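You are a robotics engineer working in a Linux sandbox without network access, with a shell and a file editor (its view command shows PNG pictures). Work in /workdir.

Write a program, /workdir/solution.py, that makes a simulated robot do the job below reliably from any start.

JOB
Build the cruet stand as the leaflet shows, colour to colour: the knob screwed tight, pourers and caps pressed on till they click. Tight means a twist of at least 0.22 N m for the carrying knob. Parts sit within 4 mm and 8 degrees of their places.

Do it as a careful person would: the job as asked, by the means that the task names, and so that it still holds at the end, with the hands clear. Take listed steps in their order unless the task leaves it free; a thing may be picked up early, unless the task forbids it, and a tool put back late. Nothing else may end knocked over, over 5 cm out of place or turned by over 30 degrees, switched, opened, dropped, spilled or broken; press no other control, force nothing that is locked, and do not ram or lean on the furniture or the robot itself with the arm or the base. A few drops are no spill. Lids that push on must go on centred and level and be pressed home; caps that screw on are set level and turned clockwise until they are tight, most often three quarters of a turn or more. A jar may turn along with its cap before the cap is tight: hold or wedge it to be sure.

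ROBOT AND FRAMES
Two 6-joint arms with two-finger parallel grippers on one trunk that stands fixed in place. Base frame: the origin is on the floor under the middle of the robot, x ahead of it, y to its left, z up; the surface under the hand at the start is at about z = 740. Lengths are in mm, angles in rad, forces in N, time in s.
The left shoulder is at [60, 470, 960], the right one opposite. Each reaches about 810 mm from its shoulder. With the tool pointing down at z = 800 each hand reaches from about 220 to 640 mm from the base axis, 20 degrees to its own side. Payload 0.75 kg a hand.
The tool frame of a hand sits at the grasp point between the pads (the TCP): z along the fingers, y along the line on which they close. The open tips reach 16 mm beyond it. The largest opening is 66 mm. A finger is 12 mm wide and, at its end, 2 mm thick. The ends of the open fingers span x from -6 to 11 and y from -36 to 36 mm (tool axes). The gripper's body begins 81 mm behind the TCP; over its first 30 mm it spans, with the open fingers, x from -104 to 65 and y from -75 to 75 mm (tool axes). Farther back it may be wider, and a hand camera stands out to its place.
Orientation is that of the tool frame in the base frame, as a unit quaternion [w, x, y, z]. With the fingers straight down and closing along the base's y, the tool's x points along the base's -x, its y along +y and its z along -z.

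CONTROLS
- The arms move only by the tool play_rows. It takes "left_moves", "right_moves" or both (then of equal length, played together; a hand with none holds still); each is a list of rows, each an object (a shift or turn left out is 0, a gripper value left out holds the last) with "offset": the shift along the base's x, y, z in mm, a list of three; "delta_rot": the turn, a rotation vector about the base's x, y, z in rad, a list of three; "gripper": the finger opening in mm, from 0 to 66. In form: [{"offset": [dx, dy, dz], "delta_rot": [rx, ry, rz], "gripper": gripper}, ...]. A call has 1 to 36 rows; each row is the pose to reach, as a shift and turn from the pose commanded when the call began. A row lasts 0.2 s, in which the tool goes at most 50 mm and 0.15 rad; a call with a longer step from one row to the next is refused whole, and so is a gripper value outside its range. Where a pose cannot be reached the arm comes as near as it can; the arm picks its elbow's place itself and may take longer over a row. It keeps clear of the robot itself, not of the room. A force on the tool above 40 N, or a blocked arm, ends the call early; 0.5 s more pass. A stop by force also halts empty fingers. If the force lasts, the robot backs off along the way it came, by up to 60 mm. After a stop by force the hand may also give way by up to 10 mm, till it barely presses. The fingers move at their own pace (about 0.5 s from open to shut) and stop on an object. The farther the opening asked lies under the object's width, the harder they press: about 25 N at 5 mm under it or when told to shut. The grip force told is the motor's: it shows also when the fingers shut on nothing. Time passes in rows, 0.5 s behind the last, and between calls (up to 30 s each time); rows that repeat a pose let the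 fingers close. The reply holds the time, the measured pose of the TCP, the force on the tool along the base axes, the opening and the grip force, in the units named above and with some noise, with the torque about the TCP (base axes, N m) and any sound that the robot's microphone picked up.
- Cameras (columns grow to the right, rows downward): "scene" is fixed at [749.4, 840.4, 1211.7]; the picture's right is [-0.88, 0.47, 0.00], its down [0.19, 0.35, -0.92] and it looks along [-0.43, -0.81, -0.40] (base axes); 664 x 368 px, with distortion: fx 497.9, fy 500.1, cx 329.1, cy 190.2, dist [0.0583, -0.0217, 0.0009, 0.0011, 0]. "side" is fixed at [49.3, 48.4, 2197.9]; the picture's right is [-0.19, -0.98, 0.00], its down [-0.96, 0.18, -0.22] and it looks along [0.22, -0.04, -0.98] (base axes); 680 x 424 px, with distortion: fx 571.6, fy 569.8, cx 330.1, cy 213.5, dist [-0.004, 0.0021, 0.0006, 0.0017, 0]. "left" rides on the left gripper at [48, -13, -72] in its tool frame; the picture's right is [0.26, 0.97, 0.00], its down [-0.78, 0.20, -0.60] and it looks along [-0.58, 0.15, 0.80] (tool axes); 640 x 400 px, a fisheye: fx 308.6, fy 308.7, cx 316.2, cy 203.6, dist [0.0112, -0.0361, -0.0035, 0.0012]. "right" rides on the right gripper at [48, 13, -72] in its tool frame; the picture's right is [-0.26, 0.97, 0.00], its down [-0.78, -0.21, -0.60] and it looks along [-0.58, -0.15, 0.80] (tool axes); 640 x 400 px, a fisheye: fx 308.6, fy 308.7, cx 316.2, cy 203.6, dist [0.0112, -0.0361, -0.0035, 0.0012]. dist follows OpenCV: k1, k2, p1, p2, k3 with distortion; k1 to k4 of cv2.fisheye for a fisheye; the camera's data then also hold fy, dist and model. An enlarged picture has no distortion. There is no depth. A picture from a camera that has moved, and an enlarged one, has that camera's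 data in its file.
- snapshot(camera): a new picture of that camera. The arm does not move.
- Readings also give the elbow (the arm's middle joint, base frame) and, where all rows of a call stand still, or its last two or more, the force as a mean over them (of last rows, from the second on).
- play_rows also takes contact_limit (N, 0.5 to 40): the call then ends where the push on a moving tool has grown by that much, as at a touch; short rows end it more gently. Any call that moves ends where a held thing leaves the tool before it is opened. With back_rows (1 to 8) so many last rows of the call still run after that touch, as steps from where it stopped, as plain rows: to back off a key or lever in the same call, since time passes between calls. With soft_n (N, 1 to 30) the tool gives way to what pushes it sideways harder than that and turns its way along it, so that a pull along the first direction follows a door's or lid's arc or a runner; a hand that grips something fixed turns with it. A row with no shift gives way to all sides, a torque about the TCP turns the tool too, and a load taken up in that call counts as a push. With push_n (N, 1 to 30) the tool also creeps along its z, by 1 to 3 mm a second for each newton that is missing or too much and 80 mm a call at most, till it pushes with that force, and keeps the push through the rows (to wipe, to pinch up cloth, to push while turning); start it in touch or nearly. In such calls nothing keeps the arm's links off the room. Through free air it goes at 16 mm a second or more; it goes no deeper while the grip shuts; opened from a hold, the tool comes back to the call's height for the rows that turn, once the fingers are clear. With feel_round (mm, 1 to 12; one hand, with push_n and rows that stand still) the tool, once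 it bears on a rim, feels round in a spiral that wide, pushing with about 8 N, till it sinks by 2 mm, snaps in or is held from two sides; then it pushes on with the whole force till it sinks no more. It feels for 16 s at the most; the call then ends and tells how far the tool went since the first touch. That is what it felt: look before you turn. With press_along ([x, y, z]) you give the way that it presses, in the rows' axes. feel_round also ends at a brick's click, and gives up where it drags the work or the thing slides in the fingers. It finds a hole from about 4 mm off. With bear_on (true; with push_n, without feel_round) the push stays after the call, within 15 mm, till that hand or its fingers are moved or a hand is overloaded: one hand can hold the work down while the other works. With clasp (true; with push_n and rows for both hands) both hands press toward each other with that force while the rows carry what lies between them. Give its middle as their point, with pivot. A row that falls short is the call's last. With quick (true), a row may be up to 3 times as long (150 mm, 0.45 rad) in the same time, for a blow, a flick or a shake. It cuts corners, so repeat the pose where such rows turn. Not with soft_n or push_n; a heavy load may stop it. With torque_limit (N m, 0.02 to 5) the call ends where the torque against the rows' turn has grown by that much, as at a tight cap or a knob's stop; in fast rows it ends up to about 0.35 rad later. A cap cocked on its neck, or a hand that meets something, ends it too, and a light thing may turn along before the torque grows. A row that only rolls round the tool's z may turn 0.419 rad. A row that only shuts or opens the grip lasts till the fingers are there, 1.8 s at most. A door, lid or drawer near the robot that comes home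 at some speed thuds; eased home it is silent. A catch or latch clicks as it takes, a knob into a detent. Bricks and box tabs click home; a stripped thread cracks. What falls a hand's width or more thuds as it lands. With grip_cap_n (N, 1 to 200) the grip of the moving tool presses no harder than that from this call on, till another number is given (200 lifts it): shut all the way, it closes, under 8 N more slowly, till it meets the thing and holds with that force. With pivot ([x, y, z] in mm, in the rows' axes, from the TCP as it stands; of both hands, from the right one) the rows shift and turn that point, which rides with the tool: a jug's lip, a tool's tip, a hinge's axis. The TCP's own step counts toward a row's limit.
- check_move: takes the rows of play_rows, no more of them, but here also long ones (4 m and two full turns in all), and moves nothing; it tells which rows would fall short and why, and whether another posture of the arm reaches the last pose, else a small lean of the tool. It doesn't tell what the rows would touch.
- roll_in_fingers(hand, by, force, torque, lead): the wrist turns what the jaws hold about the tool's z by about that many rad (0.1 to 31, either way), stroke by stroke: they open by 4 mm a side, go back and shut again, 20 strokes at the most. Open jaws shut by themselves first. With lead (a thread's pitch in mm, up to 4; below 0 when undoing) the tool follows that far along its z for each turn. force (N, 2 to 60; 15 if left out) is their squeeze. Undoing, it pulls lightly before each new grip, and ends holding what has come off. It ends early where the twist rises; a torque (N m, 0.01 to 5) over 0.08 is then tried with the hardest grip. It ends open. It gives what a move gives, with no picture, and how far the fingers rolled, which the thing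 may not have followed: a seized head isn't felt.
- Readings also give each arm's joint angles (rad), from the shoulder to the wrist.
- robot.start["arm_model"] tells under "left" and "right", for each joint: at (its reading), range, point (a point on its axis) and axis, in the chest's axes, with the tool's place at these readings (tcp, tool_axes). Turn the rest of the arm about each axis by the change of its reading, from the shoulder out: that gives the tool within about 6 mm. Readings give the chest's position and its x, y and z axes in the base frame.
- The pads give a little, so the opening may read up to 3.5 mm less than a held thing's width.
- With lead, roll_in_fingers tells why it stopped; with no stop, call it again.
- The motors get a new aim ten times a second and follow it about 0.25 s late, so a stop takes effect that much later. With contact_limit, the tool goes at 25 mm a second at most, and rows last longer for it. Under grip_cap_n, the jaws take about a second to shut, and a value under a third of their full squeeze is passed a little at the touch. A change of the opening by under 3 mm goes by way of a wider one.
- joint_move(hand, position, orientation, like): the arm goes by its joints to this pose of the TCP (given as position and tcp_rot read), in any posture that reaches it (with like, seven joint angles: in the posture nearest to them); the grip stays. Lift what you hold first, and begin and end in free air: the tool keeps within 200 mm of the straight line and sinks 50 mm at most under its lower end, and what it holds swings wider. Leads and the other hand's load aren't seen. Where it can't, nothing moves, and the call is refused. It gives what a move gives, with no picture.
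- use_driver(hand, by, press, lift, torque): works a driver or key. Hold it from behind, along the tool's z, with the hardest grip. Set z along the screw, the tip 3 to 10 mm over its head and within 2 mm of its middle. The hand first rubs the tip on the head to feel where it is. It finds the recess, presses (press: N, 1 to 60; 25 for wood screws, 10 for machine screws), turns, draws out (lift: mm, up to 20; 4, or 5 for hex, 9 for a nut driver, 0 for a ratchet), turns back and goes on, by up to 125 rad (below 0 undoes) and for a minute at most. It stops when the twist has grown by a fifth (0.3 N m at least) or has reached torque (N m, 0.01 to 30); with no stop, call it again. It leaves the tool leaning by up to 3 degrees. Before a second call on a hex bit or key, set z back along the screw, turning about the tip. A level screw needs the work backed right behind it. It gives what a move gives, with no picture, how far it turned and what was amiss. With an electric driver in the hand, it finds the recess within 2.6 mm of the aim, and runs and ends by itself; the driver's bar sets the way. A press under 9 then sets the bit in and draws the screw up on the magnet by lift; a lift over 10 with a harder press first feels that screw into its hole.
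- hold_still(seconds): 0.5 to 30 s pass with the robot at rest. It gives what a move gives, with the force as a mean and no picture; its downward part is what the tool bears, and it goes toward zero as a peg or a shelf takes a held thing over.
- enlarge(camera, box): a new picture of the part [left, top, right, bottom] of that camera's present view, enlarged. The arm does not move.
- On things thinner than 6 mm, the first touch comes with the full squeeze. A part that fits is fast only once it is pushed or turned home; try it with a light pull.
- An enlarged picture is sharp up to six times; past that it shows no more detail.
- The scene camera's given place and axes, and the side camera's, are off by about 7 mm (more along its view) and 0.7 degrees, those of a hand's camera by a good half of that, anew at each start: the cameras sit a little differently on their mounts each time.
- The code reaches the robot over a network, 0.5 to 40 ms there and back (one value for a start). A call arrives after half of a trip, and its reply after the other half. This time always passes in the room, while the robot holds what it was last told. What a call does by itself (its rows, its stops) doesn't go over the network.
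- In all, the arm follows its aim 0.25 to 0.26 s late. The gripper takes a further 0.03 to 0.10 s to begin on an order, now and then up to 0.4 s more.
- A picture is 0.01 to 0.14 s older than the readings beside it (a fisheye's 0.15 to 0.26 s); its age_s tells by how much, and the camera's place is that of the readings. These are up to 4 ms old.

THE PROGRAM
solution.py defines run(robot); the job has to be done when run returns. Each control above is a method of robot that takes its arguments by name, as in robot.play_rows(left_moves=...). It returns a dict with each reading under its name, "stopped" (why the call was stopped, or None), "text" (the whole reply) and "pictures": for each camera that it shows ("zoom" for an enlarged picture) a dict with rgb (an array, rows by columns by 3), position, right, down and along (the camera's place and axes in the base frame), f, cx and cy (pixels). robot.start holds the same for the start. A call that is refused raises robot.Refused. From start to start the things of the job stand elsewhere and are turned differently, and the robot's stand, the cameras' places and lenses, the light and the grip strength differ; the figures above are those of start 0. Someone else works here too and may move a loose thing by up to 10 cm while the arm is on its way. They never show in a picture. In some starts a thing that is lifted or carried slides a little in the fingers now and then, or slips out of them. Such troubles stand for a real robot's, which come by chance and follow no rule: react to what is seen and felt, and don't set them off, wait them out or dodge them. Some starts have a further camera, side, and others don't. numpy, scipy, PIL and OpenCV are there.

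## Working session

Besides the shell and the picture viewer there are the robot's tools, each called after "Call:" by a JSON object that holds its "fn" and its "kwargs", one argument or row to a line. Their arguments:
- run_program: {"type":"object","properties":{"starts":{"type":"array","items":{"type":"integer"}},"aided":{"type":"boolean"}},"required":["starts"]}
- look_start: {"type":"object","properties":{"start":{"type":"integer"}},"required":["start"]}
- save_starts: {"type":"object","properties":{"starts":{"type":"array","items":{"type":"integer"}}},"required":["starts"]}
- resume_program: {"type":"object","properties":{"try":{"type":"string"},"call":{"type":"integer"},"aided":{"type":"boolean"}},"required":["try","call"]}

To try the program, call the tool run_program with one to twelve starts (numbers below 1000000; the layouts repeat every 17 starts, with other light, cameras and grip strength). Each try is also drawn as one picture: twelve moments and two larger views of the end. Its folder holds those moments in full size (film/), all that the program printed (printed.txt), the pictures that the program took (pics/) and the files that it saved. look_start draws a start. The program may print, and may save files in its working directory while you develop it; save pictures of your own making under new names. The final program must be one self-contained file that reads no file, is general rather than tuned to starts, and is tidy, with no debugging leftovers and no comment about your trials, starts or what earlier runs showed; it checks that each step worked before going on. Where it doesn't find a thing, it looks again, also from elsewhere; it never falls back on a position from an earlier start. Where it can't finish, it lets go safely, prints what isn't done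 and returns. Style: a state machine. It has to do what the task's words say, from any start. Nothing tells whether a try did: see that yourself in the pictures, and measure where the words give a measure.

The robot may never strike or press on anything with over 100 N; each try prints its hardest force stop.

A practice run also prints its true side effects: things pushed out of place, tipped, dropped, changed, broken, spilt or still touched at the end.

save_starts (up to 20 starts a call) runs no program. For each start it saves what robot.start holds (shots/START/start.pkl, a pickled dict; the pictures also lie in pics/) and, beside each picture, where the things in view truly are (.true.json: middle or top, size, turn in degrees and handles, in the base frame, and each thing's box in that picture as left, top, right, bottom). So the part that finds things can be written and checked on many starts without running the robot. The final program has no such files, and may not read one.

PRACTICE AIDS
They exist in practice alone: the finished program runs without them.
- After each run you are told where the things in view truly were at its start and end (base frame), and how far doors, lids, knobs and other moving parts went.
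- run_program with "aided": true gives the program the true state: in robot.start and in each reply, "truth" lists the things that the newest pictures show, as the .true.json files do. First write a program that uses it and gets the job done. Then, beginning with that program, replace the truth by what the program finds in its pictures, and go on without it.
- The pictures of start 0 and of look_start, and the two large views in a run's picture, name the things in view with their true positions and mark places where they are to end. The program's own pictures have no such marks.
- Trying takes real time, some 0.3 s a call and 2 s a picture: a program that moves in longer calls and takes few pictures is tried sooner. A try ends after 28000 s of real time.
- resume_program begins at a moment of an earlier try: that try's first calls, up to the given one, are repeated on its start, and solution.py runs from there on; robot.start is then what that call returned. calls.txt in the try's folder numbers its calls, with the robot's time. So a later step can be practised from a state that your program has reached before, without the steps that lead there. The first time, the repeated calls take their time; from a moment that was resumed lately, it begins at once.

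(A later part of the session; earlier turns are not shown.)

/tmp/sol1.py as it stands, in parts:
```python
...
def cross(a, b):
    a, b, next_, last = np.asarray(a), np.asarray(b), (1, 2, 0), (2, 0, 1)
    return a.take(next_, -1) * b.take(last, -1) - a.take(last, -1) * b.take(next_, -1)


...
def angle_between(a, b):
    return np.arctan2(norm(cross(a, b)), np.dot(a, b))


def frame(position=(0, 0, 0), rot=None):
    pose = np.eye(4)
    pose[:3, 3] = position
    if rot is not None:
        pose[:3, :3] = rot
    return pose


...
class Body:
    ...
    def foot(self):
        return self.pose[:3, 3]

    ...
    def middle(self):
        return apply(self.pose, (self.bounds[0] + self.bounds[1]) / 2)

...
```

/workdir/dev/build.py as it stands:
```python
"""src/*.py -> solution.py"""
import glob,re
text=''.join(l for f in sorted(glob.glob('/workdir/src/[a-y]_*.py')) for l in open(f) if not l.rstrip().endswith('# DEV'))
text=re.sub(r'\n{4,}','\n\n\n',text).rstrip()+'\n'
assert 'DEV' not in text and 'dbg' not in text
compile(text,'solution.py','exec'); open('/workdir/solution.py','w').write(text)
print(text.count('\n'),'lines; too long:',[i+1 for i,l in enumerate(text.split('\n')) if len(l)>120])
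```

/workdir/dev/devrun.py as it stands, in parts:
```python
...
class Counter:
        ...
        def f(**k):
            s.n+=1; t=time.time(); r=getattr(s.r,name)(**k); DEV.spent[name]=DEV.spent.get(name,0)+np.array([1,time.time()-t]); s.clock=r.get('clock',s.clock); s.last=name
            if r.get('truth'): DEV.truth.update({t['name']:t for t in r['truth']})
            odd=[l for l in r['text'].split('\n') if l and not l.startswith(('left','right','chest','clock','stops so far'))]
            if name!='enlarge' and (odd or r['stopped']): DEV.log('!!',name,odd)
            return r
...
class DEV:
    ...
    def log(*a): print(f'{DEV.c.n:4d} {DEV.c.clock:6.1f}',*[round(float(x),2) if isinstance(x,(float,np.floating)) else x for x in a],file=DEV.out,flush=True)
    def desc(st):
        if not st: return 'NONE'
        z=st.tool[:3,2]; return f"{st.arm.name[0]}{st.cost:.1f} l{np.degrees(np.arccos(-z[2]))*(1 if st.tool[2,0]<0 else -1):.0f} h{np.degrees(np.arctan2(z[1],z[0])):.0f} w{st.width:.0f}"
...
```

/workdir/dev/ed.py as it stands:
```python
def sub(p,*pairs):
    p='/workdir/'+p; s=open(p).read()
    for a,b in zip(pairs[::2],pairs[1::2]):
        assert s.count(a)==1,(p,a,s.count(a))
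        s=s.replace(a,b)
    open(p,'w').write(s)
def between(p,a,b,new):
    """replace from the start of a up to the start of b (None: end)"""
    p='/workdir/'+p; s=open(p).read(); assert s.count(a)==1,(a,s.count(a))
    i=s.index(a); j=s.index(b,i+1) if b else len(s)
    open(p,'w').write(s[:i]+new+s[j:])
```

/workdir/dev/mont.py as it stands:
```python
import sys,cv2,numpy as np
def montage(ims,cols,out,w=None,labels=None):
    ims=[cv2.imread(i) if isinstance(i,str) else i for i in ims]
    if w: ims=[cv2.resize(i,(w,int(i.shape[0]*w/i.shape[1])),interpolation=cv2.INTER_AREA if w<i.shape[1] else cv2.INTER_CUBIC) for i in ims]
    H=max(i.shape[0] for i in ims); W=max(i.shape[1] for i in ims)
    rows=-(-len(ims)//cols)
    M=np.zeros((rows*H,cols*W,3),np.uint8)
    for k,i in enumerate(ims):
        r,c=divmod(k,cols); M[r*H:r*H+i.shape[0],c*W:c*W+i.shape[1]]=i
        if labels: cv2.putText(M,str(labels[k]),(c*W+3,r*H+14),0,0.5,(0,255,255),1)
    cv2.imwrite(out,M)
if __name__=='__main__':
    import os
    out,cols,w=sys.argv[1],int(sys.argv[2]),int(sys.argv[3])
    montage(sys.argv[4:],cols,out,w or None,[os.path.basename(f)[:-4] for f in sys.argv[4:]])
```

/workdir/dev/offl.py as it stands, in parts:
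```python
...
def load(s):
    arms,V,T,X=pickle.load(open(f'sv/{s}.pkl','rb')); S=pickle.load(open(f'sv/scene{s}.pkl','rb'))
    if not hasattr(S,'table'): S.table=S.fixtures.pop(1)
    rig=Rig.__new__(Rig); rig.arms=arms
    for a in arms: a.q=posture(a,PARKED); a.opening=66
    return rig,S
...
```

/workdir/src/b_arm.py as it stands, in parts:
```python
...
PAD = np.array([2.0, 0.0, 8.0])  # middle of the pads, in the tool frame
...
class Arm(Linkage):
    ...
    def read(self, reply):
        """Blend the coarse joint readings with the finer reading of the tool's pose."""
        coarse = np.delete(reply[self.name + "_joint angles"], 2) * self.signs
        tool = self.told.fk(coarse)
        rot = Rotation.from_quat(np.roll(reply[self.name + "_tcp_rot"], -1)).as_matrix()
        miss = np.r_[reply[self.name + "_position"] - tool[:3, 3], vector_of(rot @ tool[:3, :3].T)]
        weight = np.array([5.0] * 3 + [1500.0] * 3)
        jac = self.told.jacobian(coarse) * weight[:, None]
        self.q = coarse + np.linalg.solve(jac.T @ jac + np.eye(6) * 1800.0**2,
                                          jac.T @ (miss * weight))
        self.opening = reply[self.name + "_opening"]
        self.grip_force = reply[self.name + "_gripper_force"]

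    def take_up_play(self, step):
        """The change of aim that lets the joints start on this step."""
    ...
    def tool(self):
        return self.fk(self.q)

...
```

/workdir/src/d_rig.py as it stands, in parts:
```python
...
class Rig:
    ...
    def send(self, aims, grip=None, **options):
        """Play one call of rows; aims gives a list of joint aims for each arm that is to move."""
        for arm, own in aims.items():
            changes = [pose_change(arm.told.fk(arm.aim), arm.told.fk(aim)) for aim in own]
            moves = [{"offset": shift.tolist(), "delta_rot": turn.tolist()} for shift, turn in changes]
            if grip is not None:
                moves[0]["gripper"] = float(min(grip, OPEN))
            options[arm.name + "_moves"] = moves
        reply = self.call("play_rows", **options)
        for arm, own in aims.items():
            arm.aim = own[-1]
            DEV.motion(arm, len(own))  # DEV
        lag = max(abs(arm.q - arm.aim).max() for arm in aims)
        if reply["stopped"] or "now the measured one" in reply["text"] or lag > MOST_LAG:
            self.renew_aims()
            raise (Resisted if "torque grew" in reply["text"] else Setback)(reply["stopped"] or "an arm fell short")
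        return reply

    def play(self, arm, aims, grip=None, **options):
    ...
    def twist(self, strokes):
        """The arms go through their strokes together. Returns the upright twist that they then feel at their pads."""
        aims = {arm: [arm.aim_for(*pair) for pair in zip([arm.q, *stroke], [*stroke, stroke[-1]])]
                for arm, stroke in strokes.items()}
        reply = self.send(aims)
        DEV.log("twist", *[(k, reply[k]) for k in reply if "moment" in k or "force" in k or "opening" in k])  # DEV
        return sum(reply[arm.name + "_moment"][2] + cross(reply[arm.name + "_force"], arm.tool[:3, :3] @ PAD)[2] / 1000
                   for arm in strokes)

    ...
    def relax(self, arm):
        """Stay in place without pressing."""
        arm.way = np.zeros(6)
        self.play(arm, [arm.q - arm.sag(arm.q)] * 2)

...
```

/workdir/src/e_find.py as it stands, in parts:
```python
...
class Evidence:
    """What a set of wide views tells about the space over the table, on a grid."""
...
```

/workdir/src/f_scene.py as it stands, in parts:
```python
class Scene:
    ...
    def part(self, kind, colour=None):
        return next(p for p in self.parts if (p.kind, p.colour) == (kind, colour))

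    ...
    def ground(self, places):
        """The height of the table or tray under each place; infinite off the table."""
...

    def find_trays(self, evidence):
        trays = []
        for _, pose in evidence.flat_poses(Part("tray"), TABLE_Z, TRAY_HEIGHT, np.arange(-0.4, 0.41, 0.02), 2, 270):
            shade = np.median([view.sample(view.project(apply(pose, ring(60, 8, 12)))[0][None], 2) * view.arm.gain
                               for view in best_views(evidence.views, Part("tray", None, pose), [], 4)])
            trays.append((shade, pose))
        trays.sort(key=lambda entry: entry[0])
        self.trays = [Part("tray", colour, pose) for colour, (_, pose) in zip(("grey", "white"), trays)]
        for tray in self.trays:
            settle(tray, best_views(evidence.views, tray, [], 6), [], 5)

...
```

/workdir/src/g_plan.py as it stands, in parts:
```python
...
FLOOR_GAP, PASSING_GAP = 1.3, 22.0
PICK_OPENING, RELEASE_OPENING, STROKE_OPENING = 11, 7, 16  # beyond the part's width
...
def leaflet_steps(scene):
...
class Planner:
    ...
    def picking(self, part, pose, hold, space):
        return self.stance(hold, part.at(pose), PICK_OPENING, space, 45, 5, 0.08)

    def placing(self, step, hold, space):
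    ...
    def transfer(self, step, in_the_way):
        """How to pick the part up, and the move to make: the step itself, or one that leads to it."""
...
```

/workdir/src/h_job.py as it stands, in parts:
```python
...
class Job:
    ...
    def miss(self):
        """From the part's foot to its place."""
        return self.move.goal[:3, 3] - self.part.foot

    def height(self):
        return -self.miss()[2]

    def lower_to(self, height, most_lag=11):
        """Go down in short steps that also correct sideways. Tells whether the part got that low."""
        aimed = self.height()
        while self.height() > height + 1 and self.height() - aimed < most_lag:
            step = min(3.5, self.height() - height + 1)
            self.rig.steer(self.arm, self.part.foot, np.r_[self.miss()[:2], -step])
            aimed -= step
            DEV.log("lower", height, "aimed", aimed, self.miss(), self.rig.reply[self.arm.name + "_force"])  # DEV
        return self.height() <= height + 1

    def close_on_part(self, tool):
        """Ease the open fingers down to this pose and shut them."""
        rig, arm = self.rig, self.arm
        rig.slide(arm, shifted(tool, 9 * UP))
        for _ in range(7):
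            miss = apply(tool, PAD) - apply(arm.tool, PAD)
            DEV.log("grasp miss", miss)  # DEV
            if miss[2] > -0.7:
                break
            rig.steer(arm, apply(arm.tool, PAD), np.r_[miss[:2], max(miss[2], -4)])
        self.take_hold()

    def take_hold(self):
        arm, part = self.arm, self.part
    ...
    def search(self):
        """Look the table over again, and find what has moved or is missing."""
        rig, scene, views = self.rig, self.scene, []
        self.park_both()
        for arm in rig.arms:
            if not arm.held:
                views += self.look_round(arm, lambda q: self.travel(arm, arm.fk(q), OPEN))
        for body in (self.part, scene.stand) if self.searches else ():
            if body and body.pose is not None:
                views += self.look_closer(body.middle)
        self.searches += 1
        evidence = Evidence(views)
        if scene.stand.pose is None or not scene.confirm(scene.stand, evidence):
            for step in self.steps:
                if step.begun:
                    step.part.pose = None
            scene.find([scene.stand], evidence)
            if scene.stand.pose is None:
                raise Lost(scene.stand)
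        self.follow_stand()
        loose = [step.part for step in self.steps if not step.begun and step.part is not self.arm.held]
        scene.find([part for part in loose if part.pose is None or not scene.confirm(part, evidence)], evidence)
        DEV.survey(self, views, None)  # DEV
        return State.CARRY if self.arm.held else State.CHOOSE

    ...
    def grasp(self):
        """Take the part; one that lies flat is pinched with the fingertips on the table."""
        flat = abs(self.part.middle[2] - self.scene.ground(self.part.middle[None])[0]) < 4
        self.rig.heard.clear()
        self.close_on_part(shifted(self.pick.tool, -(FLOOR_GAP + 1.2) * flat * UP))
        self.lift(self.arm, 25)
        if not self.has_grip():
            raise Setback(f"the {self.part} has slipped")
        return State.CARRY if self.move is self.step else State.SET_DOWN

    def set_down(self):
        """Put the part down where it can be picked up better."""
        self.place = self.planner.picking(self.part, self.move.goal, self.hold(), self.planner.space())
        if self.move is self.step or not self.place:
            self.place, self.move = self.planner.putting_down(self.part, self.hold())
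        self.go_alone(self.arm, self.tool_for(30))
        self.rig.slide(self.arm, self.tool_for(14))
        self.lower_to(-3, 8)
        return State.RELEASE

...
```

```bash
cd /workdir/dev; cat > q.py <<'E'
from ed import *
sub('src/b_arm.py','''        self.grip_force = reply[self.name + "_gripper_force"]
''','''        self.grip_force = reply[self.name + "_gripper_force"]
        self.force, self.moment = reply[self.name + "_force"], reply[self.name + "_moment"]
''')
sub('src/d_rig.py','''        reply = self.send(aims)
        DEV.log("twist", *[(k, reply[k]) for k in reply if''','''        self.send(aims)
        DEV.log("twist", *[(k, self.reply[k]) for k in self.reply if''',
'''        return sum(reply[arm.name + "_moment"][2] + cross(reply[arm.name + "_force"], arm.tool[:3, :3] @ PAD)[2] / 1000
                   for arm in strokes)''','''        return sum(arm.moment[2] + cross(arm.force, arm.tool[:3, :3] @ PAD)[2] / 1000 for arm in strokes)''',
'''or "an arm fell short")
        return reply
''','''or "an arm fell short")
''')
sub('src/h_job.py','''    def lower_to(self, height, most_lag=11):''','''    def lower_to(self, height, most_lag=11, most_force=20):''',
'''and self.height() - aimed < most_lag:''','''and self.height() - aimed < most_lag and self.arm.force[2] < most_force:''',
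'''        self.lower_to(-3, 8)''','''        self.lower_to(-3, 8, self.touch_force())''',
'''    def lower_to(self''','''    def touch_force(self):
        """The upward force that tells a sinking hand that it has met something; friction makes up the rest."""
        return max(self.arm.force[2], 3) + 4

    def lower_to(self''',
'''        """Ease the open fingers down to this pose and shut them."""''','''        """Ease the open fingers down to this pose, or until they touch, and shut them without bearing down."""''',
'''        for _ in range(7):
''','''        limit = self.touch_force()
        for _ in range(7):
''',
'''            if miss[2] > -0.7:''','''            if miss[2] > -0.7 or arm.force[2] > limit:''',
'''max(miss[2], -4)])
''','''max(miss[2], -4)])
        if arm.force[2] > limit - 2:
            rig.relax(arm)
''',
'''        flat = abs(self.part.middle[2] - self.scene.ground(self.part.middle[None])[0]) < 4
''','','(FLOOR_GAP + 1.2) * flat * UP','(FLOOR_GAP + 1.2) * self.scene.lies_flat(self.part) * UP')
sub('src/f_scene.py','''    def find_trays(''','''    def lies_flat(self, part):
        return part.height < 4 and abs(part.foot[2] - self.ground(part.foot[None])[0]) < 3

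    def find_trays(''')
sub('src/g_plan.py','''        return self.stance(hold, part.at(pose), PICK_OPENING, space, 45, 5, 0.08)
''','''        """The stance that picks a part up; only steep fingers get a firm hold of one that lies flat."""
        stance = self.stance(hold, part.at(pose), PICK_OPENING, space, 45, 5, 0.08)
        if stance and self.scene.lies_flat(part.at(pose)):
            stance.cost += 5 * angle_between(stance.tool[:3, 2], -UP) ** 3
        return stance
''')
E
python q.py; cat > q.py <<'E'
import lib,pickle,glob,re,collections
from lib import *
import devrun
for d in sorted(glob.glob('/workdir/runs/02[2-5]_*'))[::2]+['/workdir/runs/025_start265']:
    job=pickle.load(open(sorted(glob.glob(d+'/ck/*.pkl'),key=lambda p:int(p.split('/')[-1][:-4]))[0],'rb'))
    job.steps=leaflet_steps(job.scene)
    for st in job.steps[:7]: st.part.pose=st.goal
    st=job.steps[7]; out=[]
    for xy in ([0,35],[60,-120]):
        p=job.scene.part('washer'); P=p.pose; f=p.foot+[*xy,0]; f[2]=job.scene.ground(f[None])[0]; p.pose=frame(f)
        try: pick,mv=job.planner.transfer(st,[]); out.append((devrun.DEV.desc(pick),mv is st))
        except Setback as e: out.append(str(e))
        p.pose=P
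    print(d[-3:],job.scene.stand.foot.round(),out)
E
OMP_NUM_THREADS=1 python q.py
```

```text
249 [443.  -9. 740.] [('l3.8 l20 h-170 w24', True), ('l3.8 l20 h-120 w24', True)]
251 [430.  32. 740.] [('l3.3 l-15 h150 w24', True), ('l3.6 l-15 h-160 w24', True)]
253 [508.  13. 740.] [('l4.3 l30 h60 w24', True), ('l4.0 l-30 h60 w24', True)]
255 [436.  28. 740.] [('l3.5 l-15 h160 w24', True), ('l3.7 l-15 h20 w24', True)]
256 [515.  22. 740.] [('l4.3 l30 h130 w24', True), ('l4.5 l30 h40 w24', True)]
262 [457. -26. 739.] [('l4.2 l-30 h-170 w24', True), ('l4.0 l-30 h-150 w24', True)]
264 [507.  41. 739.] [('l3.8 l-30 h180 w24', True), ('l3.5 l20 h-40 w24', True)]
266 [443.  -9. 740.] [('l3.6 l20 h80 w24', True), ('l3.8 l20 h-120 w24', True)]
265 [516. -13. 740.] [('l4.9 l36 h130 w24', True), ('l4.2 l30 h-90 w24', True)]
```

```bash
cd /workdir/dev; cat > q.py <<'E'
import lib,pickle,glob,re,collections
from lib import *
np.set_printoptions(precision=1,suppress=True)
for d in sorted(glob.glob('/workdir/runs/02[2-5]_*')):
    S=sorted(glob.glob(d+'/survey*.pkl'),key=lambda p:int(re.findall(r'\d+',p)[-1]))
    if len(S)<2: continue
    job=pickle.load(open(sorted(glob.glob(d+'/ck/*.pkl'),key=lambda p:int(p.split('/')[-1][:-4]))[0],'rb')); old=[t.foot.copy() for t in job.scene.trays]; m0=[round(float(t.match),2) for t in job.scene.trays]
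    arms,views,_,_=pickle.load(open(S[-1],'rb')); job.scene.find_trays(Evidence(views))
    print(d[-3:],len(views),m0,[(t.foot-o,round(float(t.match),2)) for t,o in zip(job.scene.trays,old)])
E
OMP_NUM_THREADS=1 python q.py; cd ..; cat src/b_shapes.py src/c_view.py
```

```text
252 28 [0.82, 0.81] [(array([ 0.1,  0.1, -0. ]), 0.81), (array([-0.1, -0. ,  0.2]), 0.85)]
257 38 [0.83, 0.84] [(array([-0.1, -0.1,  0.1]), 0.78), (array([-0.5,  0.3,  0.1]), 0.81)]
261 28 [0.78, 0.8] [(array([ 0., -0., -0.]), 0.78), (array([-0.4,  0. , -0.2]), 0.89)]
263 28 [0.85, 0.81] [(array([-0. ,  0. ,  0.1]), 0.84), (array([-0.1,  0.2, -0.2]), 0.89)]
264 28 [0.83, 0.82] [(array([-0. , -0.1, -0.3]), 0.82), (array([ 0.5,  0.3, -0.1]), 0.81)]
265 38 [0.83, 0.84] [(array([-0.1, -0. ,  0.1]), 0.83), (array([ 0.5,  0.4, -0.2]), 0.83)]
266 38 [0.86, 0.84] [(array([-0.1,  0.2, -0. ]), 0.86), (array([ 13.1, -16. ,   0. ]), 0.86)]
267 14 [0.83, 0.8] [(array([ 0. ,  0.2, -0.2]), 0.83), (array([-0.4,  0.8, -0.5]), 0.82)]
# --------------------------------------------------------------------------- solids

FAR = 45.0  # distances beyond this do not matter
CREASE = 0.35  # weight of an inner edge, beside 1 for an outline


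class Lathe:
    """A turned solid. Its profile of (radius, height) runs out along the foot, up and back in."""

    GRID = 0.5

    def __init__(self, profile, colour, at=(0, 0), weight=1.0):
        self.colour, self.weight = colour, weight
        self.at = np.r_[at, 0.0]
        self.starts = np.array(profile, float)
        self.steps = np.roll(self.starts, -1, 0) - self.starts
        self.normals = unit(self.steps[:, ::-1] * [1, -1])
        (_, foot), (radius, top) = self.starts.min(0), self.starts.max(0)
        self.low, self.high = self.at + [-radius, -radius, foot], self.at + [radius, radius, top]
        self.real = self.starts[:, 0] + self.steps[:, 0] / 2 > 0
        self.convex = dot(np.roll(self.normals, 1, 0), self.steps) < 0
        faces = np.c_[self.starts, self.steps, self.normals, dot(self.normals, self.starts)]
        self.faces = faces[self.real].T[..., None]

    @cached_property
    def depth_table(self):
        corners = (self.starts + [FAR, FAR - self.low[2]]) / self.GRID
        inside = np.zeros((corners.max(0)[::-1] + FAR / self.GRID).astype(int), np.uint8)
        cv2.fillPoly(inside, [np.round(corners).astype(np.int32)], 1)
        table = ndimage.distance_transform_edt(1 - inside) - ndimage.distance_transform_edt(inside)
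        return table[:, int(FAR / self.GRID):] * self.GRID

    def distance(self, points):
        table = self.depth_table
        column = np.hypot(points[:, 0] - self.at[0], points[:, 1] - self.at[1]) / self.GRID + 0.5
        row = (points[:, 2] - self.low[2] + FAR) / self.GRID + 0.5
        return table[np.clip(row.astype(int), 0, len(table) - 1),
                     np.minimum(column.astype(int), table.shape[1] - 1)]

    def hides(self, points, eye):
        """Which of the points have this solid between them and the eye."""
        (x, y, z), (dx, dy, dz) = (points - self.at).T, unit(eye - points).T
        r0, z0, dr, dh, out, up, level = self.faces
        level = level - up * z
        a = out**2 * (dx * dx + dy * dy) - (up * dz) ** 2 + 1e-12
        b = out**2 * (dx * x + dy * y) + level * up * dz
        root = np.sqrt(np.maximum(b * b - a * (out**2 * (x * x + y * y) - level**2), 0))
        t = np.array([-b - root, -b + root]) / a
        r, h = np.sqrt((x + t * dx) ** 2 + (y + t * dy) ** 2) - r0, z + t * dz - z0
        share = (r * dr + h * dh) / (dr * dr + dh * dh)
        on_face = (abs(r * out + h * up) < 1e-3) & (abs(share - 0.5) <= 0.5)
        return (on_face & (t > 0.8) & (t < norm(eye - points))).any((0, 1))

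    @lru_cache(maxsize=None)
    def rim_points(self, spacing):
        """Points along the rims: their corner of the profile, spoke, place and outward way."""
        counts = np.where(self.starts[:, 0] > 0, 8 + 2 * np.pi * self.starts[:, 0] // spacing, 0)
        k = np.repeat(np.arange(len(counts)), counts.astype(int))
        spokes = np.vstack([ring(1, 0, int(n)) for n in counts if n])
        way = self.normals[k - 1] + self.normals[k]
        return (k, spokes, self.at + spokes * self.starts[k, :1] + UP * self.starts[k, 1:],
                spokes * way[:, :1] + UP * way[:, 1:])

    def edges(self, eye, spacing):
        """Points of the rims and limbs that face the eye: place, tangent, outward way, weight."""
        k, spokes, points, ways = self.rim_points(2 ** (round(2 * np.log2(spacing)) / 2))
        eye = eye - self.at
        out, up = self.normals.T
        level, sight = dot(self.normals, self.starts) - up * eye[2], spokes @ eye
        before, after = sight * out[k - 1] > level[k - 1], sight * out[k] > level[k]
        weights = np.where(before & after, CREASE, (before | after) & self.convex[k])
        reach = level / (out * norm(eye[:2]) + 1e-12)
        counts = (norm(self.steps) / spacing + 0.5).astype(int) * (self.real & (abs(reach) < 1))
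        i = np.repeat(np.arange(len(counts)), 2 * counts)
        number = np.arange(len(i)) - 2 * (np.cumsum(counts) - counts)[i]
        spots = self.starts[i] + self.steps[i] * ((number // 2 + 0.5) / counts[i])[:, None]
        turn = np.arctan2(eye[1], eye[0]) + np.arccos(reach[i]) * (number % 2 * 2 - 1)
        limbs, keep = np.array([np.cos(turn), np.sin(turn), 0 * turn]).T, weights > 0
        return (np.concatenate([points[keep], self.at + limbs * spots[:, :1] + UP * spots[:, 1:]]),
                cross(UP, np.concatenate([spokes[keep], limbs])),
                np.concatenate([ways[keep], limbs * out[i, None] + UP * up[i, None]]),
                np.concatenate([weights[keep], np.ones(len(i))]))

    def skin(self, spacing):
        spots = [start + step * t for start, step in zip(self.starts, self.steps)
                 for t in np.arange(0, 1, spacing / norm(step))]
        return self.at + np.vstack([ring(r, z, 1 + int(2 * np.pi * r / spacing)) for r, z in spots])


class Block:
    """A convex solid, given by its corners."""

    def __init__(self, corners, colour=None, weight=1.0):
        self.colour, self.weight = colour, weight
        self.corners = np.array(corners, float)
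        self.low, self.high = self.corners.min(0), self.corners.max(0)
        self.hull = ConvexHull(self.corners)
        self.planes = np.unique(self.hull.equations.round(6), axis=0)

    @classmethod
    def box(cls, xs, ys, zs, colour=None, weight=1.0):
        return cls(list(itertools.product(xs, ys, zs)), colour, weight)

    def distance(self, points):
        return (points @ self.planes[:, :3].T + self.planes[:, 3]).max(1)

    def hides(self, points, eye):
        here = points @ self.planes[:, :3].T + self.planes[:, 3]
        rise = (eye - points) @ self.planes[:, :3].T + 1e-9
        enter = np.where(rise < 0, -here / rise, 0).max(1).clip(0)
        leave = np.where(rise > 0, -here / rise, 1).min(1).clip(None, 1)
        return (leave - enter) * norm(eye - points) > 0.5

    @lru_cache(maxsize=None)
    def rim_points(self, spacing):
        """Points along the sharp edges: place, tangent and the planes of the two faces."""
        faces, rows = self.hull.equations, []
        for i, neighbours in enumerate(self.hull.neighbors):
            for corner, j in enumerate(neighbours):
                if i < j and faces[i, :3] @ faces[j, :3] < 0.5:
                    a, b = self.corners[np.delete(self.hull.simplices[i], corner)]
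                    n = 1 + int(norm(b - a) / spacing)
                    rows += [np.r_[a + (b - a) * (k + 0.5) / n, unit(b - a), faces[i], faces[j]]
                             for k in range(n)]
        return np.hsplit(np.array(rows), [3, 6, 10])

    def edges(self, eye, spacing):
        points, tangents, one, two = self.rim_points(2 ** (round(2 * np.log2(spacing)) / 2))
        facing = sum(face[:, :3] @ eye + face[:, 3] > 0 for face in (one, two))
        keep = facing > 0
        return points[keep], tangents[keep], (one + two)[keep, :3], np.where(facing[keep] > 1, CREASE, 1)

    def skin(self, spacing):
        points = [self.corners]
        for face in self.corners[self.hull.simplices]:
            n = 1 + int(2 * norm(face - np.roll(face, 1, 0)).max() / spacing)
            i, j = np.triu_indices(n + 1)
            points.append(np.c_[i, j - i, n - j] @ face / n)
        points = np.vstack(points)
        keep = np.unique(np.floor(points / spacing), axis=0, return_index=True)[1]
        return np.vstack([self.corners, points[keep]])


@dataclass(eq=False)
class Body:
    """Solids that move as one."""

    pieces: list
    pose: np.ndarray = None
    match: float = 0.0  # the share of its edges that the last fit found
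    view_matches: np.ndarray = None

    @cached_property
    def bounds(self):
        return (np.min([p.low for p in self.pieces], 0), np.max([p.high for p in self.pieces], 0))

    @cached_property
    def radius(self):
        return norm(self.bounds[1] - self.bounds[0]) / 2

    @cached_property
    def skin(self):
        return np.vstack([piece.skin(5.0) for piece in self.pieces])

    @property
    def height(self):
        return self.bounds[1][2]

    @property
    def foot(self):
        return self.pose[:3, 3]

    @property
    def axis(self):
        return self.pose[:3, 2]

    @property
    def middle(self):
        return apply(self.pose, (self.bounds[0] + self.bounds[1]) / 2)

    def gap(self, points, limit=FAR):
        """The distance of the nearest of these points, or the limit if that is less."""
        local = (points - self.foot) @ self.pose[:3, :3]
        local = local[((local > self.bounds[0] - limit) & (local < self.bounds[1] + limit)).all(1)]
        if not len(local):
            return limit
        return min(limit, *(piece.distance(local).min() for piece in self.pieces))

    def hides(self, points, eye):
        hidden = np.zeros(len(points), bool)
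        points, eye = (points - self.foot) @ self.pose[:3, :3], (eye - self.foot) @ self.pose[:3, :3]
        sight = unit(points - eye)
        for piece in self.pieces:
            if piece.colour != "glass":
                toward, size = (piece.low + piece.high) / 2 - eye, piece.high - piece.low
                near = toward @ toward - (sight @ toward) ** 2 < size @ size / 4
                if near.any():
                    hidden[near] |= piece.hides(points[near], eye)
        return hidden

    def may_hide(self, other, eye):
        own, aim = self.middle - eye, other.middle - eye
        share = min(1.0, max(0.0, own @ aim / (aim @ aim)))
        return norm(own - share * aim) < self.radius + share * other.radius


class Space:
    """The free space between some bodies."""

    def __init__(self, bodies):
        self.bodies = bodies
        boxes = np.array([apply(b.pose, list(itertools.product(*zip(*b.bounds)))) for b in bodies])
        self.low, self.high = boxes.min(1), boxes.max(1)

    def gap(self, points, limit):
        near = ((self.low < points.max(0) + limit) & (self.high > points.min(0) - limit)).all(1)
        return min([limit] + [body.gap(points, limit) for body in itertools.compress(self.bodies, near)])


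# Sections of a finger: z, least and most x, and its two faces measured from the pad.
FINGER = [(15.5, -2.5, 9, 0, 2), (0, -7, 12, 1, 9), (-30, -19.5, 19.5, 3, 23),
          (-52, -27, 28.5, 4.5, 27.5), (-75, -23, 23, 5, 31)]
FOREARM_SKIN = np.vstack([ring(32, z, 10) for z in range(50, 301, 25)])
FOREARM_BLOCK = Block(np.vstack([ring(42, z, 8) for z in (0, 330)]))


@lru_cache(maxsize=None)
def finger_blocks(opening):
    return [Block([(x, side * (opening / 2 + y), z) for z, *row in FINGER
                   for x in row[:2] for y in row[2:]]) for side in (-1, 1)]


@lru_cache(maxsize=None)
def palm_blocks(side):
    """The rail, the motor, the bracket, the wrist and, last, the camera."""
    bracket = [(-104, -96), (-116, -119), (-75, -139), (-38, -136), (-38, -120)]
    return [Block.box((-30, 26), (-77, 77), (-100, -73)),
            Block.box((-42, 20), (-28, 28), (-137, -85)),
            Block([(x, y, z) for x, z in bracket for y in (-28, 28)]),
            Block(np.vstack([ring(42, -137, 8), ring(42, -228, 8)])),
            Block.box((26, 65), (-25 * side, -2 * side), (-93, -69))]


@lru_cache(maxsize=None)
def hand_skin(side, opening):
    tips = [block.skin(3.0) for block in finger_blocks(0)]
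    fingers = np.vstack([np.vstack([tip[tip[:, 2] > -12], block.skin(6.0)]) + [0, s * opening / 2, 0]
                         for s, tip, block in zip((-1, 1), tips, finger_blocks(0))])
    palm = [block.skin(11.0) for block in palm_blocks(side)]
    return np.vstack([fingers] + [points + 3 * unit(points - points.mean(0)) for points in palm])


def hand_body(arm, tool, opening):
    """The hand as something that blocks a view."""
    return Body(finger_blocks(round(opening)) + palm_blocks(arm.side)[:-1], tool)


# --------------------------------------------------------------------------- pictures


TABLE_COLOUR = np.array([180.0, 152.0, 116.0])
# Ranges of log(red / green), log(green / blue) and log brightness.
TINTS = {"red": [(0.5, 9), (-0.2, 0.45), (0, 9)],
         "green": [(-9, -0.13), (0.25, 9), (0, 9)],
         "yellow": [(0.1, 0.36), (0.58, 9), (0, 9)],
         "blue": [(-9, -0.13), (-9, -0.15), (0, 9)],
         "olive": [(-0.13, 0.09), (0.45, 9), (0, 9)],
         "beech": [(0.23, 0.46), (0.27, 0.64), (4.3, 9)],
         "walnut": [(0.18, 0.48), (0.06, 0.43), (3.4, 4.8)],
         "slate": [(-0.13, 0.13), (-0.15, 0.2), (3.5, 4.7)]}


def likeness(rgb, *colours):
    """From 0 to 1, how much the pixels look like each of these colours."""
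    red, green, blue = np.log(np.moveaxis(rgb, -1, 0) + 12, dtype=np.float32, order="C")
    traits = red - green, green - blue, np.maximum(np.maximum(red, green), blue)
    return [np.minimum.reduce([np.minimum(trait - low, high - trait) / soft + 0.5 for trait, (low, high), soft
                               in zip(traits, TINTS[colour], (0.08, 0.15, 0.3))]).clip(0, 1)
            for colour in colours]


class View:
    """An enlarged (pinhole) picture of a hand camera."""

    other_hand = ()

    def __init__(self, arm, picture):
        self.arm = arm
        self.rgb = np.ascontiguousarray(picture["rgb"])
        self.f = picture["f"]
        self.centre = np.array([picture["cx"], picture["cy"]]) - 0.5
        self.told_pose = camera_pose(picture)
        self.q = arm.q.copy()
        self.opening = arm.opening
        self.relocate()

    def relocate(self):
        """Work out the camera's true pose by the arm's present calibration."""
        arm = self.arm
        correction = arm.fk(self.q) @ inverse(arm.told.fk(self.q))
        self.pose = correction @ self.told_pose @ arm.mount_error
        self.eye = self.pose[:3, 3]
        self.tool = self.pose @ inverse(arm.mount)
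        self.__dict__.pop("clear_mask", None)

    def project(self, points):
        """Pixels and depths of base-frame points."""
        local = (points - self.eye) @ self.pose[:3, :3]
        depth = np.maximum(local[..., 2], 1e-3)
        return local[..., :2] * (self.f / depth)[..., None] + self.centre, depth

    @cached_property
    def clear_mask(self):
        """The pixels that the camera's own fingers leave free."""
        mask = np.ones(self.rgb.shape[:2], np.uint8)
        for finger in finger_blocks(round(self.opening)):
            pixels = self.project(apply(self.tool, finger.corners[finger.corners[:, 2] > -60]))[0]
            cv2.fillConvexPoly(mask, cv2.convexHull(pixels.clip(-9000, 9000).astype(np.int32)), 0)
        return cv2.erode(mask, np.ones((11, 11)))

    @property
    def hands(self):
        return [hand_body(self.arm, self.tool, self.opening), *self.other_hand]

    @property
    def blur(self):
        """The size of the finest detail, in pixels."""
        return max(1.0, self.f / 1400)

    @cached_property
    def pyramid(self):
        return list(itertools.accumulate(range(4), lambda rgb, _: cv2.pyrDown(rgb), initial=self.rgb))

    def sample(self, pixels, step):
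        """The colours at these pixels, smoothed to suit samples that far apart."""
        level = int(np.clip(np.log2(step) + 0.7, 0, 4))
        return cv2.remap(self.pyramid[level], (pixels / 2**level).astype(np.float32), None,
                         cv2.INTER_LINEAR, borderMode=cv2.BORDER_REPLICATE).astype(np.float32)

    def rays(self, pixels):
        local = np.c_[(pixels - self.centre) / self.f, np.ones(len(pixels))]
        return unit(local) @ self.pose[:3, :3].T


def fisheye_pixels(lens, local):
    """Where camera-frame points fall in the plain picture of a hand camera."""
    theta = np.arctan2(norm(local[:, :2]), local[:, 2])
    bent = theta * (1 + sum(k * theta ** (2 * i + 2) for i, k in enumerate(lens["dist"])))
    return unit(local[:, :2]) * bent[:, None] * lens["f"] + [lens["cx"], lens["cy"]]


# --------------------------------------------------------------------------- calibration

# Expected size of an arm's errors: joint offsets, camera shift and turn, foot shift and turn.
ERROR_SPREAD = np.repeat([0.02, 0.05, 4.0, 0.005, 1.5, 0.006], 3)


def feature_tracks(views):
    """Points seen in several views: arrays of view number, point number, pixel and weight."""
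    sift = cv2.SIFT_create(2000, contrastThreshold=0.008, enable_precise_upscale=True)
    pixels, sizes, descriptors = [], [], []
    for view in views:
        grey = cv2.cvtColor(view.rgb, cv2.COLOR_RGB2GRAY)
        lit = cv2.erode((grey > 0.45 * np.percentile(grey, 80)).astype(np.uint8), np.ones((15, 15)))
        keys, found = sift.detectAndCompute(grey, lit | cv2.erode(view.clear_mask, np.ones((90, 90))))
        pixels.append(np.array([k.pt for k in keys]))
        sizes.append(np.array([k.size for k in keys]))
        descriptors.append(np.sqrt(found / found.sum(1, keepdims=True)))
    first = np.r_[0, np.cumsum([len(p) for p in pixels])]
    links = []
    for i, j in itertools.combinations(range(len(views)), 2):
        alike = descriptors[i] @ descriptors[j].T
        a, b = np.arange(len(alike)), alike.argmax(1)
        best, mutual = alike[a, b], alike.argmax(0)[b] == a
        alike[a, b] = 0
        good = mutual & (1 - best < 0.64 * (1 - alike.max(1)))
        if good.sum() < 25:
            continue
        a, b = a[good], b[good]
        _, agree = cv2.findEssentialMat((pixels[i][a] - views[i].centre) / views[i].f,
                                        (pixels[j][b] - views[j].centre) / views[j].f,
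                                        np.eye(3), cv2.USAC_FAST, 0.999, 1 / views[i].f)
        if agree is not None and agree.sum() >= 20:
            links.append(np.c_[a + first[i], b + first[j]][agree.ravel() > 0])
    links = np.vstack(links)
    graph = sparse.coo_matrix((np.ones(len(links)), links.T), shape=(first[-1],) * 2)
    track = sparse.csgraph.connected_components(graph, directed=False)[1]
    seen_in = np.repeat(np.arange(len(views)), np.diff(first))
    length = np.bincount(track)
    distinct = np.bincount(np.unique(np.c_[track, seen_in], axis=0)[:, 0])
    keep = ((length >= 3) & (length == distinct))[track]
    return (seen_in[keep], np.unique(track[keep], return_inverse=True)[1],
            np.vstack(pixels)[keep], 1 / np.maximum(1, np.concatenate(sizes)[keep] / 4))


def sum_by(index, values):
    total = np.zeros((index.max() + 1,) + values.shape[1:])
    np.add.at(total, index, values)
    return total


def calibrate(arms, views):
    """Bundle adjustment of the joint offsets and camera mounts. Returns the matched points."""
    seen_in, track, pixels, trust = feature_tracks(views)
    focal = np.array([v.f for v in views])[seen_in]
    plane = (pixels - np.array([v.centre for v in views])[seen_in]) / focal[:, None]
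    prior = np.tile(ERROR_SPREAD, len(arms)) ** -2.0
    unknowns = np.zeros(len(prior))
    for tolerance in (30, 20, 10, 5, 3, 2, 2, 1, 1, 0.5, 0.5, 0.5, 0.5):
        effects = np.zeros((len(views), 6, len(unknowns)))
        for arm, own in zip(arms, unknowns.reshape(len(arms), -1)):
            arm.offsets, arm.mount_error = own[:6].copy(), frame(own[6:9], rot_of(own[9:12]))
            arm.shoulder, arm.footing = arm.told.shoulder + own[12:15], rot_of(own[15:])
        for view, effect in zip(views, effects):
            view.relocate()
            own = np.hsplit(effect, len(arms))[arms.index(view.arm)]
            own[:, :6] = view.arm.jacobian(view.q, view.eye)
            own[:3, 6:9] = own[3:, 9:12] = view.pose[:3, :3]
            own[:, 12:] = np.eye(6)
            own[:3, 15:] = -skew(view.eye - view.arm.shoulder)
        poses = np.array([v.pose for v in views])[seen_in]
        rots, eyes = poses[:, :3, :3], poses[:, :3, 3]
        if tolerance > 2:
            rays = np.einsum("nij,nj->ni", rots, unit(np.c_[plane, np.ones(len(plane))]))
            across = np.eye(3) * (1 + 1e-9) - rays[:, :, None] * rays[:, None]
            points = np.linalg.solve(sum_by(track, across),
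                                     sum_by(track, across @ eyes[..., None]))[..., 0]
        sight = points[track] - eyes
        local = np.einsum("nji,nj->ni", rots, sight)
        depth = np.maximum(local[:, 2], 50)
        miss = (plane - local[:, :2] / depth[:, None]) * (focal * trust)[:, None]
        weight = (local[:, 2] > 50) / np.sqrt(1 + (norm(miss) / tolerance) ** 2) / 0.4
        lens = np.zeros((len(depth), 2, 3))
        lens[:, 0, 0] = lens[:, 1, 1] = 1
        lens[:, :, 2] = -local[:, :2] / depth[:, None]
        by_point = lens @ rots.swapaxes(1, 2) * (focal * trust * weight / depth)[:, None, None]
        by_arm = np.concatenate([-by_point, by_point @ skew(sight)], 2) @ effects[seen_in]
        rows = np.concatenate([by_arm, (miss * weight[:, None])[..., None]], 2)
        coupling = sum_by(track, by_point.swapaxes(1, 2) @ rows)
        firmness = sum_by(track, by_point.swapaxes(1, 2) @ by_point) + 1e-5 * np.eye(3)
        if tolerance <= 2:  # points near the table's height are drawn to it
            height = points[:, 2] - TABLE_Z
            pull = 2.0 * np.exp(-0.5 * (height / (2 * tolerance)) ** 2)
            firmness[:, 2, 2] += pull
            coupling[:, 2, -1] -= pull * height
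        response = np.linalg.solve(firmness, coupling)
        normal = np.einsum("nki,nkj->ij", rows, rows) - np.einsum("nki,nkj->ij", coupling, response)
        step = np.linalg.solve(normal[:-1, :-1] + np.diag(prior), normal[:-1, -1] - prior * unknowns)
        unknowns += step
        points = points + np.clip(response @ np.r_[-step, 1], -100, 100)
    calibrate.dbg = np.median(norm(miss)), len(points)  # DEV
    return points
```

```bash
cd /workdir/dev; cat > q.py <<'E'
from ed import *
sub('src/h_job.py','''        evidence = Evidence(views)
        if scene.stand''','''        evidence = Evidence(views)
        if not self.arm.held:
            scene.find_trays(evidence)
        if scene.stand''')
E
python q.py; cd ..; python dev/build.py; python -m pyflakes solution.py 2>&1 | head; cp solution.py dev/built_026.py
```

```text
2467 lines; too long: []
python3.13: No module named pyflakes
```

Call:
{"fn": "run_program", "kwargs": {
  "starts": [268,269,270,271]
}}

```text
start 268: the program ran to its end; ended at 1250 s after 885 calls; force stops 0; side effects: none; picture: runs/026_start268/film.png
truly, at the start (base frame, mm): cruet stand middle [428.0, 30.0, 823.0], turned -91.0 degrees; olive oil cruet middle [753.0, 280.0, 802.0], turned 51.0 degrees; sesame oil cruet middle [580.0, 85.0, 802.0], turned -58.0 degrees; wine vinegar cruet middle [594.0, 459.0, 802.0], turned 171.0 degrees; cider vinegar cruet middle [586.0, -17.0, 802.0], turned -13.0 degrees; beech column middle [516.0, 295.0, 799.0], turned -90.0 degrees; neck guard middle [534.0, -200.0, 756.0], turned -90.0 degrees; beech collar middle [626.0, 386.0, 752.0], turned 57.0 degrees; brass washer middle [371.0, 295.0, 757.0], turned -90.0 degrees; carrying knob middle [442.0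, 407.0, 782.0], turned -128.0 degrees; green pourer middle [502.0, -322.0, 776.0], turned -32.0 degrees; yellow pourer middle [436.0, -401.0, 768.0], turned -179.0 degrees; red pourer middle [445.0, -314.0, 776.0], turned 62.0 degrees; blue pourer middle [354.0, -237.0, 776.0], turned 82.0 degrees; green dust cap middle [293.0, -232.0, 749.0], turned 107.0 degrees; yellow dust cap middle [309.0, -102.0, 749.0], turned 99.0 degrees
truly, at the end (base frame, mm): cruet stand middle [428.0, 30.0, 823.0], turned -91.0 degrees; olive oil cruet middle [428.0, 90.0, 820.0], turned -46.0 degrees; sesame oil cruet middle [367.0, 31.0, 820.0], turned -13.0 degrees; wine vinegar cruet middle [426.0, -30.0, 820.0], turned 97.0 degrees; cider vinegar cruet middle [487.0, 29.0, 820.0], turned 15.0 degrees; beech column middle [428.0, 30.0, 809.0], turned 131.0 degrees; neck guard middle [428.0, 30.0, 869.0], turned -1.0 degrees; beech collar middle [428.0, 30.0, 883.0], turned 23.0 degrees; brass washer middle [428.0, 30.0, 890.0], turned 151.0 degrees; carrying knob middle [428.0, 30.0, 925.0], turned 71.0 degrees; green pourer middle [428.0, 90.0, 895.0], turned -127.0 degrees; yellow pourer middle [367.0, 31.0, 895.0], turned 117.0 degrees; red pourer middle [426.0, -30.0, 895.0], turned -71.0 degrees; blue pourer middle [487.0, 29.0, 895.0], turned 45.0 degrees; green dust cap middle [428.0, 90.0, 920.0], turned -126.0 degrees; yellow dust cap middle [367.0, 31.0, 920.0], turned 111.0 degrees
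The red cruet is in its place.
The blue cruet is in its place.
The yellow cruet is in its place.
The green cruet is in its place.
The column is in its place.
The guard is in its place.
The collar is in its place.
The washer is in its place.
The knob has taken a twist of 0.41 N m.
The knob is in its place.
The green pourer is in its place.
The blue pourer is in its place.
The yellow pourer is in its place.
The red pourer is in its place.
The green cap is in its place.
The blue cap is in its place.
The yellow cap is in its place.
The red cap is in its place.

start 269: the program ran to its end; ended at 1398 s after 983 calls; force stops 0; side effects: none; picture: runs/026_start269/film.png
truly, at the start (base frame, mm): cruet stand middle [439.0, -70.0, 823.0], turned 7.0 degrees; olive oil cruet middle [489.0, 305.0, 810.0], turned 8.0 degrees; sesame oil cruet middle [368.0, 411.0, 764.0], turned 0.0 degrees; wine vinegar cruet middle [477.0, 85.0, 810.0], turned 14.0 degrees; cider vinegar cruet middle [617.0, -115.0, 802.0], turned 4.0 degrees; beech column middle [516.0, 195.0, 799.0], turned -90.0 degrees; neck guard middle [534.0, -300.0, 756.0], turned -90.0 degrees; beech collar middle [443.0, 196.0, 754.0], turned -141.0 degrees; brass washer middle [371.0, 195.0, 757.0], turned -90.0 degrees; carrying knob middle [579.0, 82.0, 782.0], turned -171.0 degrees; green pourer middle [291.0, -195.0, 768.0], turned -83.0 degrees; yellow pourer middle [281.0, -39.0, 768.0], turned -160.0 degrees; red pourer middle [302.0, -298.0, 768.0], turned 72.0 degrees; blue pourer middle [367.0, -363.0, 776.0], turned 55.0 degrees; green dust cap middle [472.0, -439.0, 757.0], turned 123.0 degrees; yellow dust cap middle [309.0, -240.0, 747.0], turned -86.0 degrees
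truly, at the end (base frame, mm): cruet stand middle [439.0, -70.0, 823.0], turned 7.0 degrees; olive oil cruet middle [380.0, -78.0, 820.0], turned -105.0 degrees; sesame oil cruet middle [447.0, -130.0, 820.0], turned 166.0 degrees; wine vinegar cruet middle [499.0, -63.0, 820.0], turned -88.0 degrees; cider vinegar cruet middle [431.0, -10.0, 820.0], turned -56.0 degrees; beech column middle [439.0, -70.0, 809.0], turned 148.0 degrees; neck guard middle [439.0, -69.0, 869.0], turned -83.0 degrees; beech collar middle [439.0, -70.0, 883.0], turned 88.0 degrees; brass washer middle [439.0, -70.0, 890.0], turned 161.0 degrees; carrying knob middle [439.0, -70.0, 925.0], turned 109.0 degrees; green pourer middle [380.0, -78.0, 895.0], turned 35.0 degrees; yellow pourer middle [447.0, -130.0, 895.0], turned 102.0 degrees; red pourer middle [499.0, -63.0, 895.0], turned -12.0 degrees; blue pourer middle [431.0, -10.0, 895.0], turned 169.0 degrees; green dust cap middle [380.0, -78.0, 920.0], turned 161.0 degrees; yellow dust cap middle [447.0, -130.0, 920.0], turned -87.0 degrees
The yellow cruet is in its place.
The red cruet is in its place.
The green cruet is in its place.
The blue cruet is in its place.
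The column is in its place.
The guard is in its place.
The collar is in its place.
The washer is in its place.
The knob has taken a twist of 0.47 N m.
The knob is in its place.
The red pourer is in its place.
The blue pourer is in its place.
The yellow pourer is in its place.
The green pourer is in its place.
The red cap is in its place.
The blue cap is in its place.
The yellow cap is in its place.
Setback: the fingers missed the green cap
Setback: the green cap is not to be seen
The green cap is in its place.

start 270: the program ran to its end; ended at 1336 s after 938 calls; force stops 0; side effects: none; picture: runs/026_start270/film.png
truly, at the start (base frame, mm): cruet stand middle [502.0, 12.0, 823.0], turned -88.0 degrees; olive oil cruet middle [499.0, 349.0, 810.0], turned 171.0 degrees; sesame oil cruet middle [398.0, 176.0, 810.0], turned 25.0 degrees; wine vinegar cruet middle [707.0, 359.0, 764.0], turned -92.0 degrees; cider vinegar cruet middle [531.0, 179.0, 810.0], turned -90.0 degrees; beech column middle [516.0, 295.0, 799.0], turned -90.0 degrees; neck guard middle [534.0, -200.0, 756.0], turned -90.0 degrees; beech collar middle [406.0, 421.0, 754.0], turned -65.0 degrees; brass washer middle [371.0, 295.0, 757.0], turned -90.0 degrees; carrying knob middle [424.0, 322.0, 782.0], turned -143.0 degrees; green pourer middle [456.0, -408.0, 768.0], turned 2.0 degrees; yellow pourer middle [335.0, 14.0, 768.0], turned -175.0 degrees; red pourer middle [298.0, -284.0, 768.0], turned -88.0 degrees; blue pourer middle [325.0, 61.0, 768.0], turned -33.0 degrees; green dust cap middle [330.0, -233.0, 757.0], turned -44.0 degrees; yellow dust cap middle [341.0, -165.0, 757.0], turned 150.0 degrees
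truly, at the end (base frame, mm): cruet stand middle [502.0, 12.0, 823.0], turned -88.0 degrees; olive oil cruet middle [500.0, 73.0, 820.0], turned -158.0 degrees; sesame oil cruet middle [442.0, 11.0, 820.0], turned 83.0 degrees; wine vinegar cruet middle [504.0, -47.0, 820.0], turned 17.0 degrees; cider vinegar cruet middle [563.0, 15.0, 820.0], turned 121.0 degrees; beech column middle [503.0, 12.0, 809.0], turned -78.0 degrees; neck guard middle [503.0, 12.0, 869.0], turned 1.0 degrees; beech collar middle [503.0, 12.0, 883.0], turned 126.0 degrees; brass washer middle [503.0, 12.0, 890.0], turned 126.0 degrees; carrying knob middle [502.0, 12.0, 925.0], turned -93.0 degrees; green pourer middle [500.0, 73.0, 895.0], turned -131.0 degrees; yellow pourer middle [442.0, 11.0, 895.0], turned 137.0 degrees; red pourer middle [504.0, -47.0, 895.0], turned 136.0 degrees; blue pourer middle [563.0, 15.0, 895.0], turned 12.0 degrees; green dust cap middle [500.0, 73.0, 920.0], turned 79.0 degrees; yellow dust cap middle [442.0, 11.0, 920.0], turned -153.0 degrees
The red cruet is in its place.
The blue cruet is in its place.
The yellow cruet is in its place.
The green cruet is in its place.
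The column is in its place.
The guard is in its place.
The collar is in its place.
The washer is in its place.
The knob has taken a twist of 0.46 N m.
The knob is in its place.
The green pourer is in its place.
The blue pourer is in its place.
The yellow pourer is in its place.
The red pourer is in its place.
The green cap is in its place.
The blue cap is in its place.
The yellow cap is in its place.
The red cap is in its place.

start 271: the program ran to its end; ended at 1551 s after 1035 calls; force stops 0; side effects: none; picture: runs/026_start271/film.png
truly, at the start (base frame, mm): cruet stand middle [474.0, 1.0, 823.0], turned -91.0 degrees; olive oil cruet middle [314.0, 356.0, 810.0], turned 141.0 degrees; sesame oil cruet middle [246.0, 210.0, 802.0], turned -66.0 degrees; wine vinegar cruet middle [540.0, 167.0, 810.0], turned 34.0 degrees; cider vinegar cruet middle [699.0, 334.0, 802.0], turned -115.0 degrees; beech column middle [466.0, 245.0, 799.0], turned -90.0 degrees; neck guard middle [484.0, -250.0, 756.0], turned -90.0 degrees; beech collar middle [391.0, 256.0, 754.0], turned -118.0 degrees; brass washer middle [321.0, 245.0, 757.0], turned -90.0 degrees; carrying knob middle [287.0, 104.0, 774.0], turned 18.0 degrees; green pourer middle [433.0, -443.0, 768.0], turned 70.0 degrees; yellow pourer middle [462.0, -390.0, 776.0], turned -49.0 degrees; red pourer middle [248.0, -372.0, 768.0], turned 89.0 degrees; blue pourer middle [326.0, -174.0, 776.0], turned 18.0 degrees; green dust cap middle [376.0, -536.0, 749.0], turned 140.0 degrees; yellow dust cap middle [334.0, -260.0, 757.0], turned -15.0 degrees
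truly, at the end (base frame, mm): cruet stand middle [474.0, 1.0, 823.0], turned -91.0 degrees; olive oil cruet middle [474.0, 61.0, 820.0], turned -160.0 degrees; sesame oil cruet middle [414.0, 2.0, 820.0], turned 113.0 degrees; wine vinegar cruet middle [473.0, -59.0, 820.0], turned -6.0 degrees; cider vinegar cruet middle [534.0, 0.0, 820.0], turned -151.0 degrees; beech column middle [474.0, 1.0, 809.0], turned -75.0 degrees; neck guard middle [473.0, 1.0, 869.0], turned -1.0 degrees; beech collar middle [474.0, 1.0, 883.0], turned 1.0 degrees; brass washer middle [474.0, 1.0, 890.0], turned 99.0 degrees; carrying knob middle [474.0, 1.0, 925.0], turned 87.0 degrees; green pourer middle [474.0, 61.0, 895.0], turned -57.0 degrees; yellow pourer middle [414.0, 2.0, 895.0], turned 87.0 degrees; red pourer middle [473.0, -59.0, 895.0], turned -35.0 degrees; blue pourer middle [534.0, 0.0, 895.0], turned 172.0 degrees; green dust cap middle [474.0, 61.0, 920.0], turned -16.0 degrees; yellow dust cap middle [414.0, 2.0, 920.0], turned -161.0 degrees
The red cruet is in its place.
The blue cruet is in its place.
The yellow cruet is in its place.
The green cruet is in its place.
The column is in its place.
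The guard is in its place.
The collar is in its place.
The washer is in its place.
The knob has taken a twist of 0.45 N m.
The knob is in its place.
The green pourer is in its place.
The blue pourer is in its place.
The yellow pourer is in its place.
The red pourer is in its place.
The green cap is in its place.
Setback: the blue cap is not to be seen
The blue cap is in its place.
The yellow cap is in its place.
The red cap is in its place.
```

```bash
cd /workdir; wc -l runs/026_start269/calls.txt; grep -n enlarge runs/026_start269/calls.txt | tail -50 | head -12 | cut -c1-120; ls runs/026_start269/pics | tail -3; ls runs/026_start269/pics | wc -l; du -sh runs; df -h . | tail -1
```

```text
983 runs/026_start269/calls.txt
817:817 1205.1 s enlarge
818:818 1205.2 s enlarge
825:825 1211.3 s enlarge
826:826 1211.4 s enlarge
833:833 1218.3 s enlarge
834:834 1218.4 s enlarge
837:837 1222.6 s enlarge
840:840 1230.3 s enlarge
849:849 1240.0 s enlarge
854:854 1248.6 s enlarge
857:857 1251.9 s enlarge
860:860 1255.2 s enlarge
993_zoom.png
998_zoom.json
998_zoom.png
516
25G	runs
/dev/vda        252G   27G   55G  33% /
```

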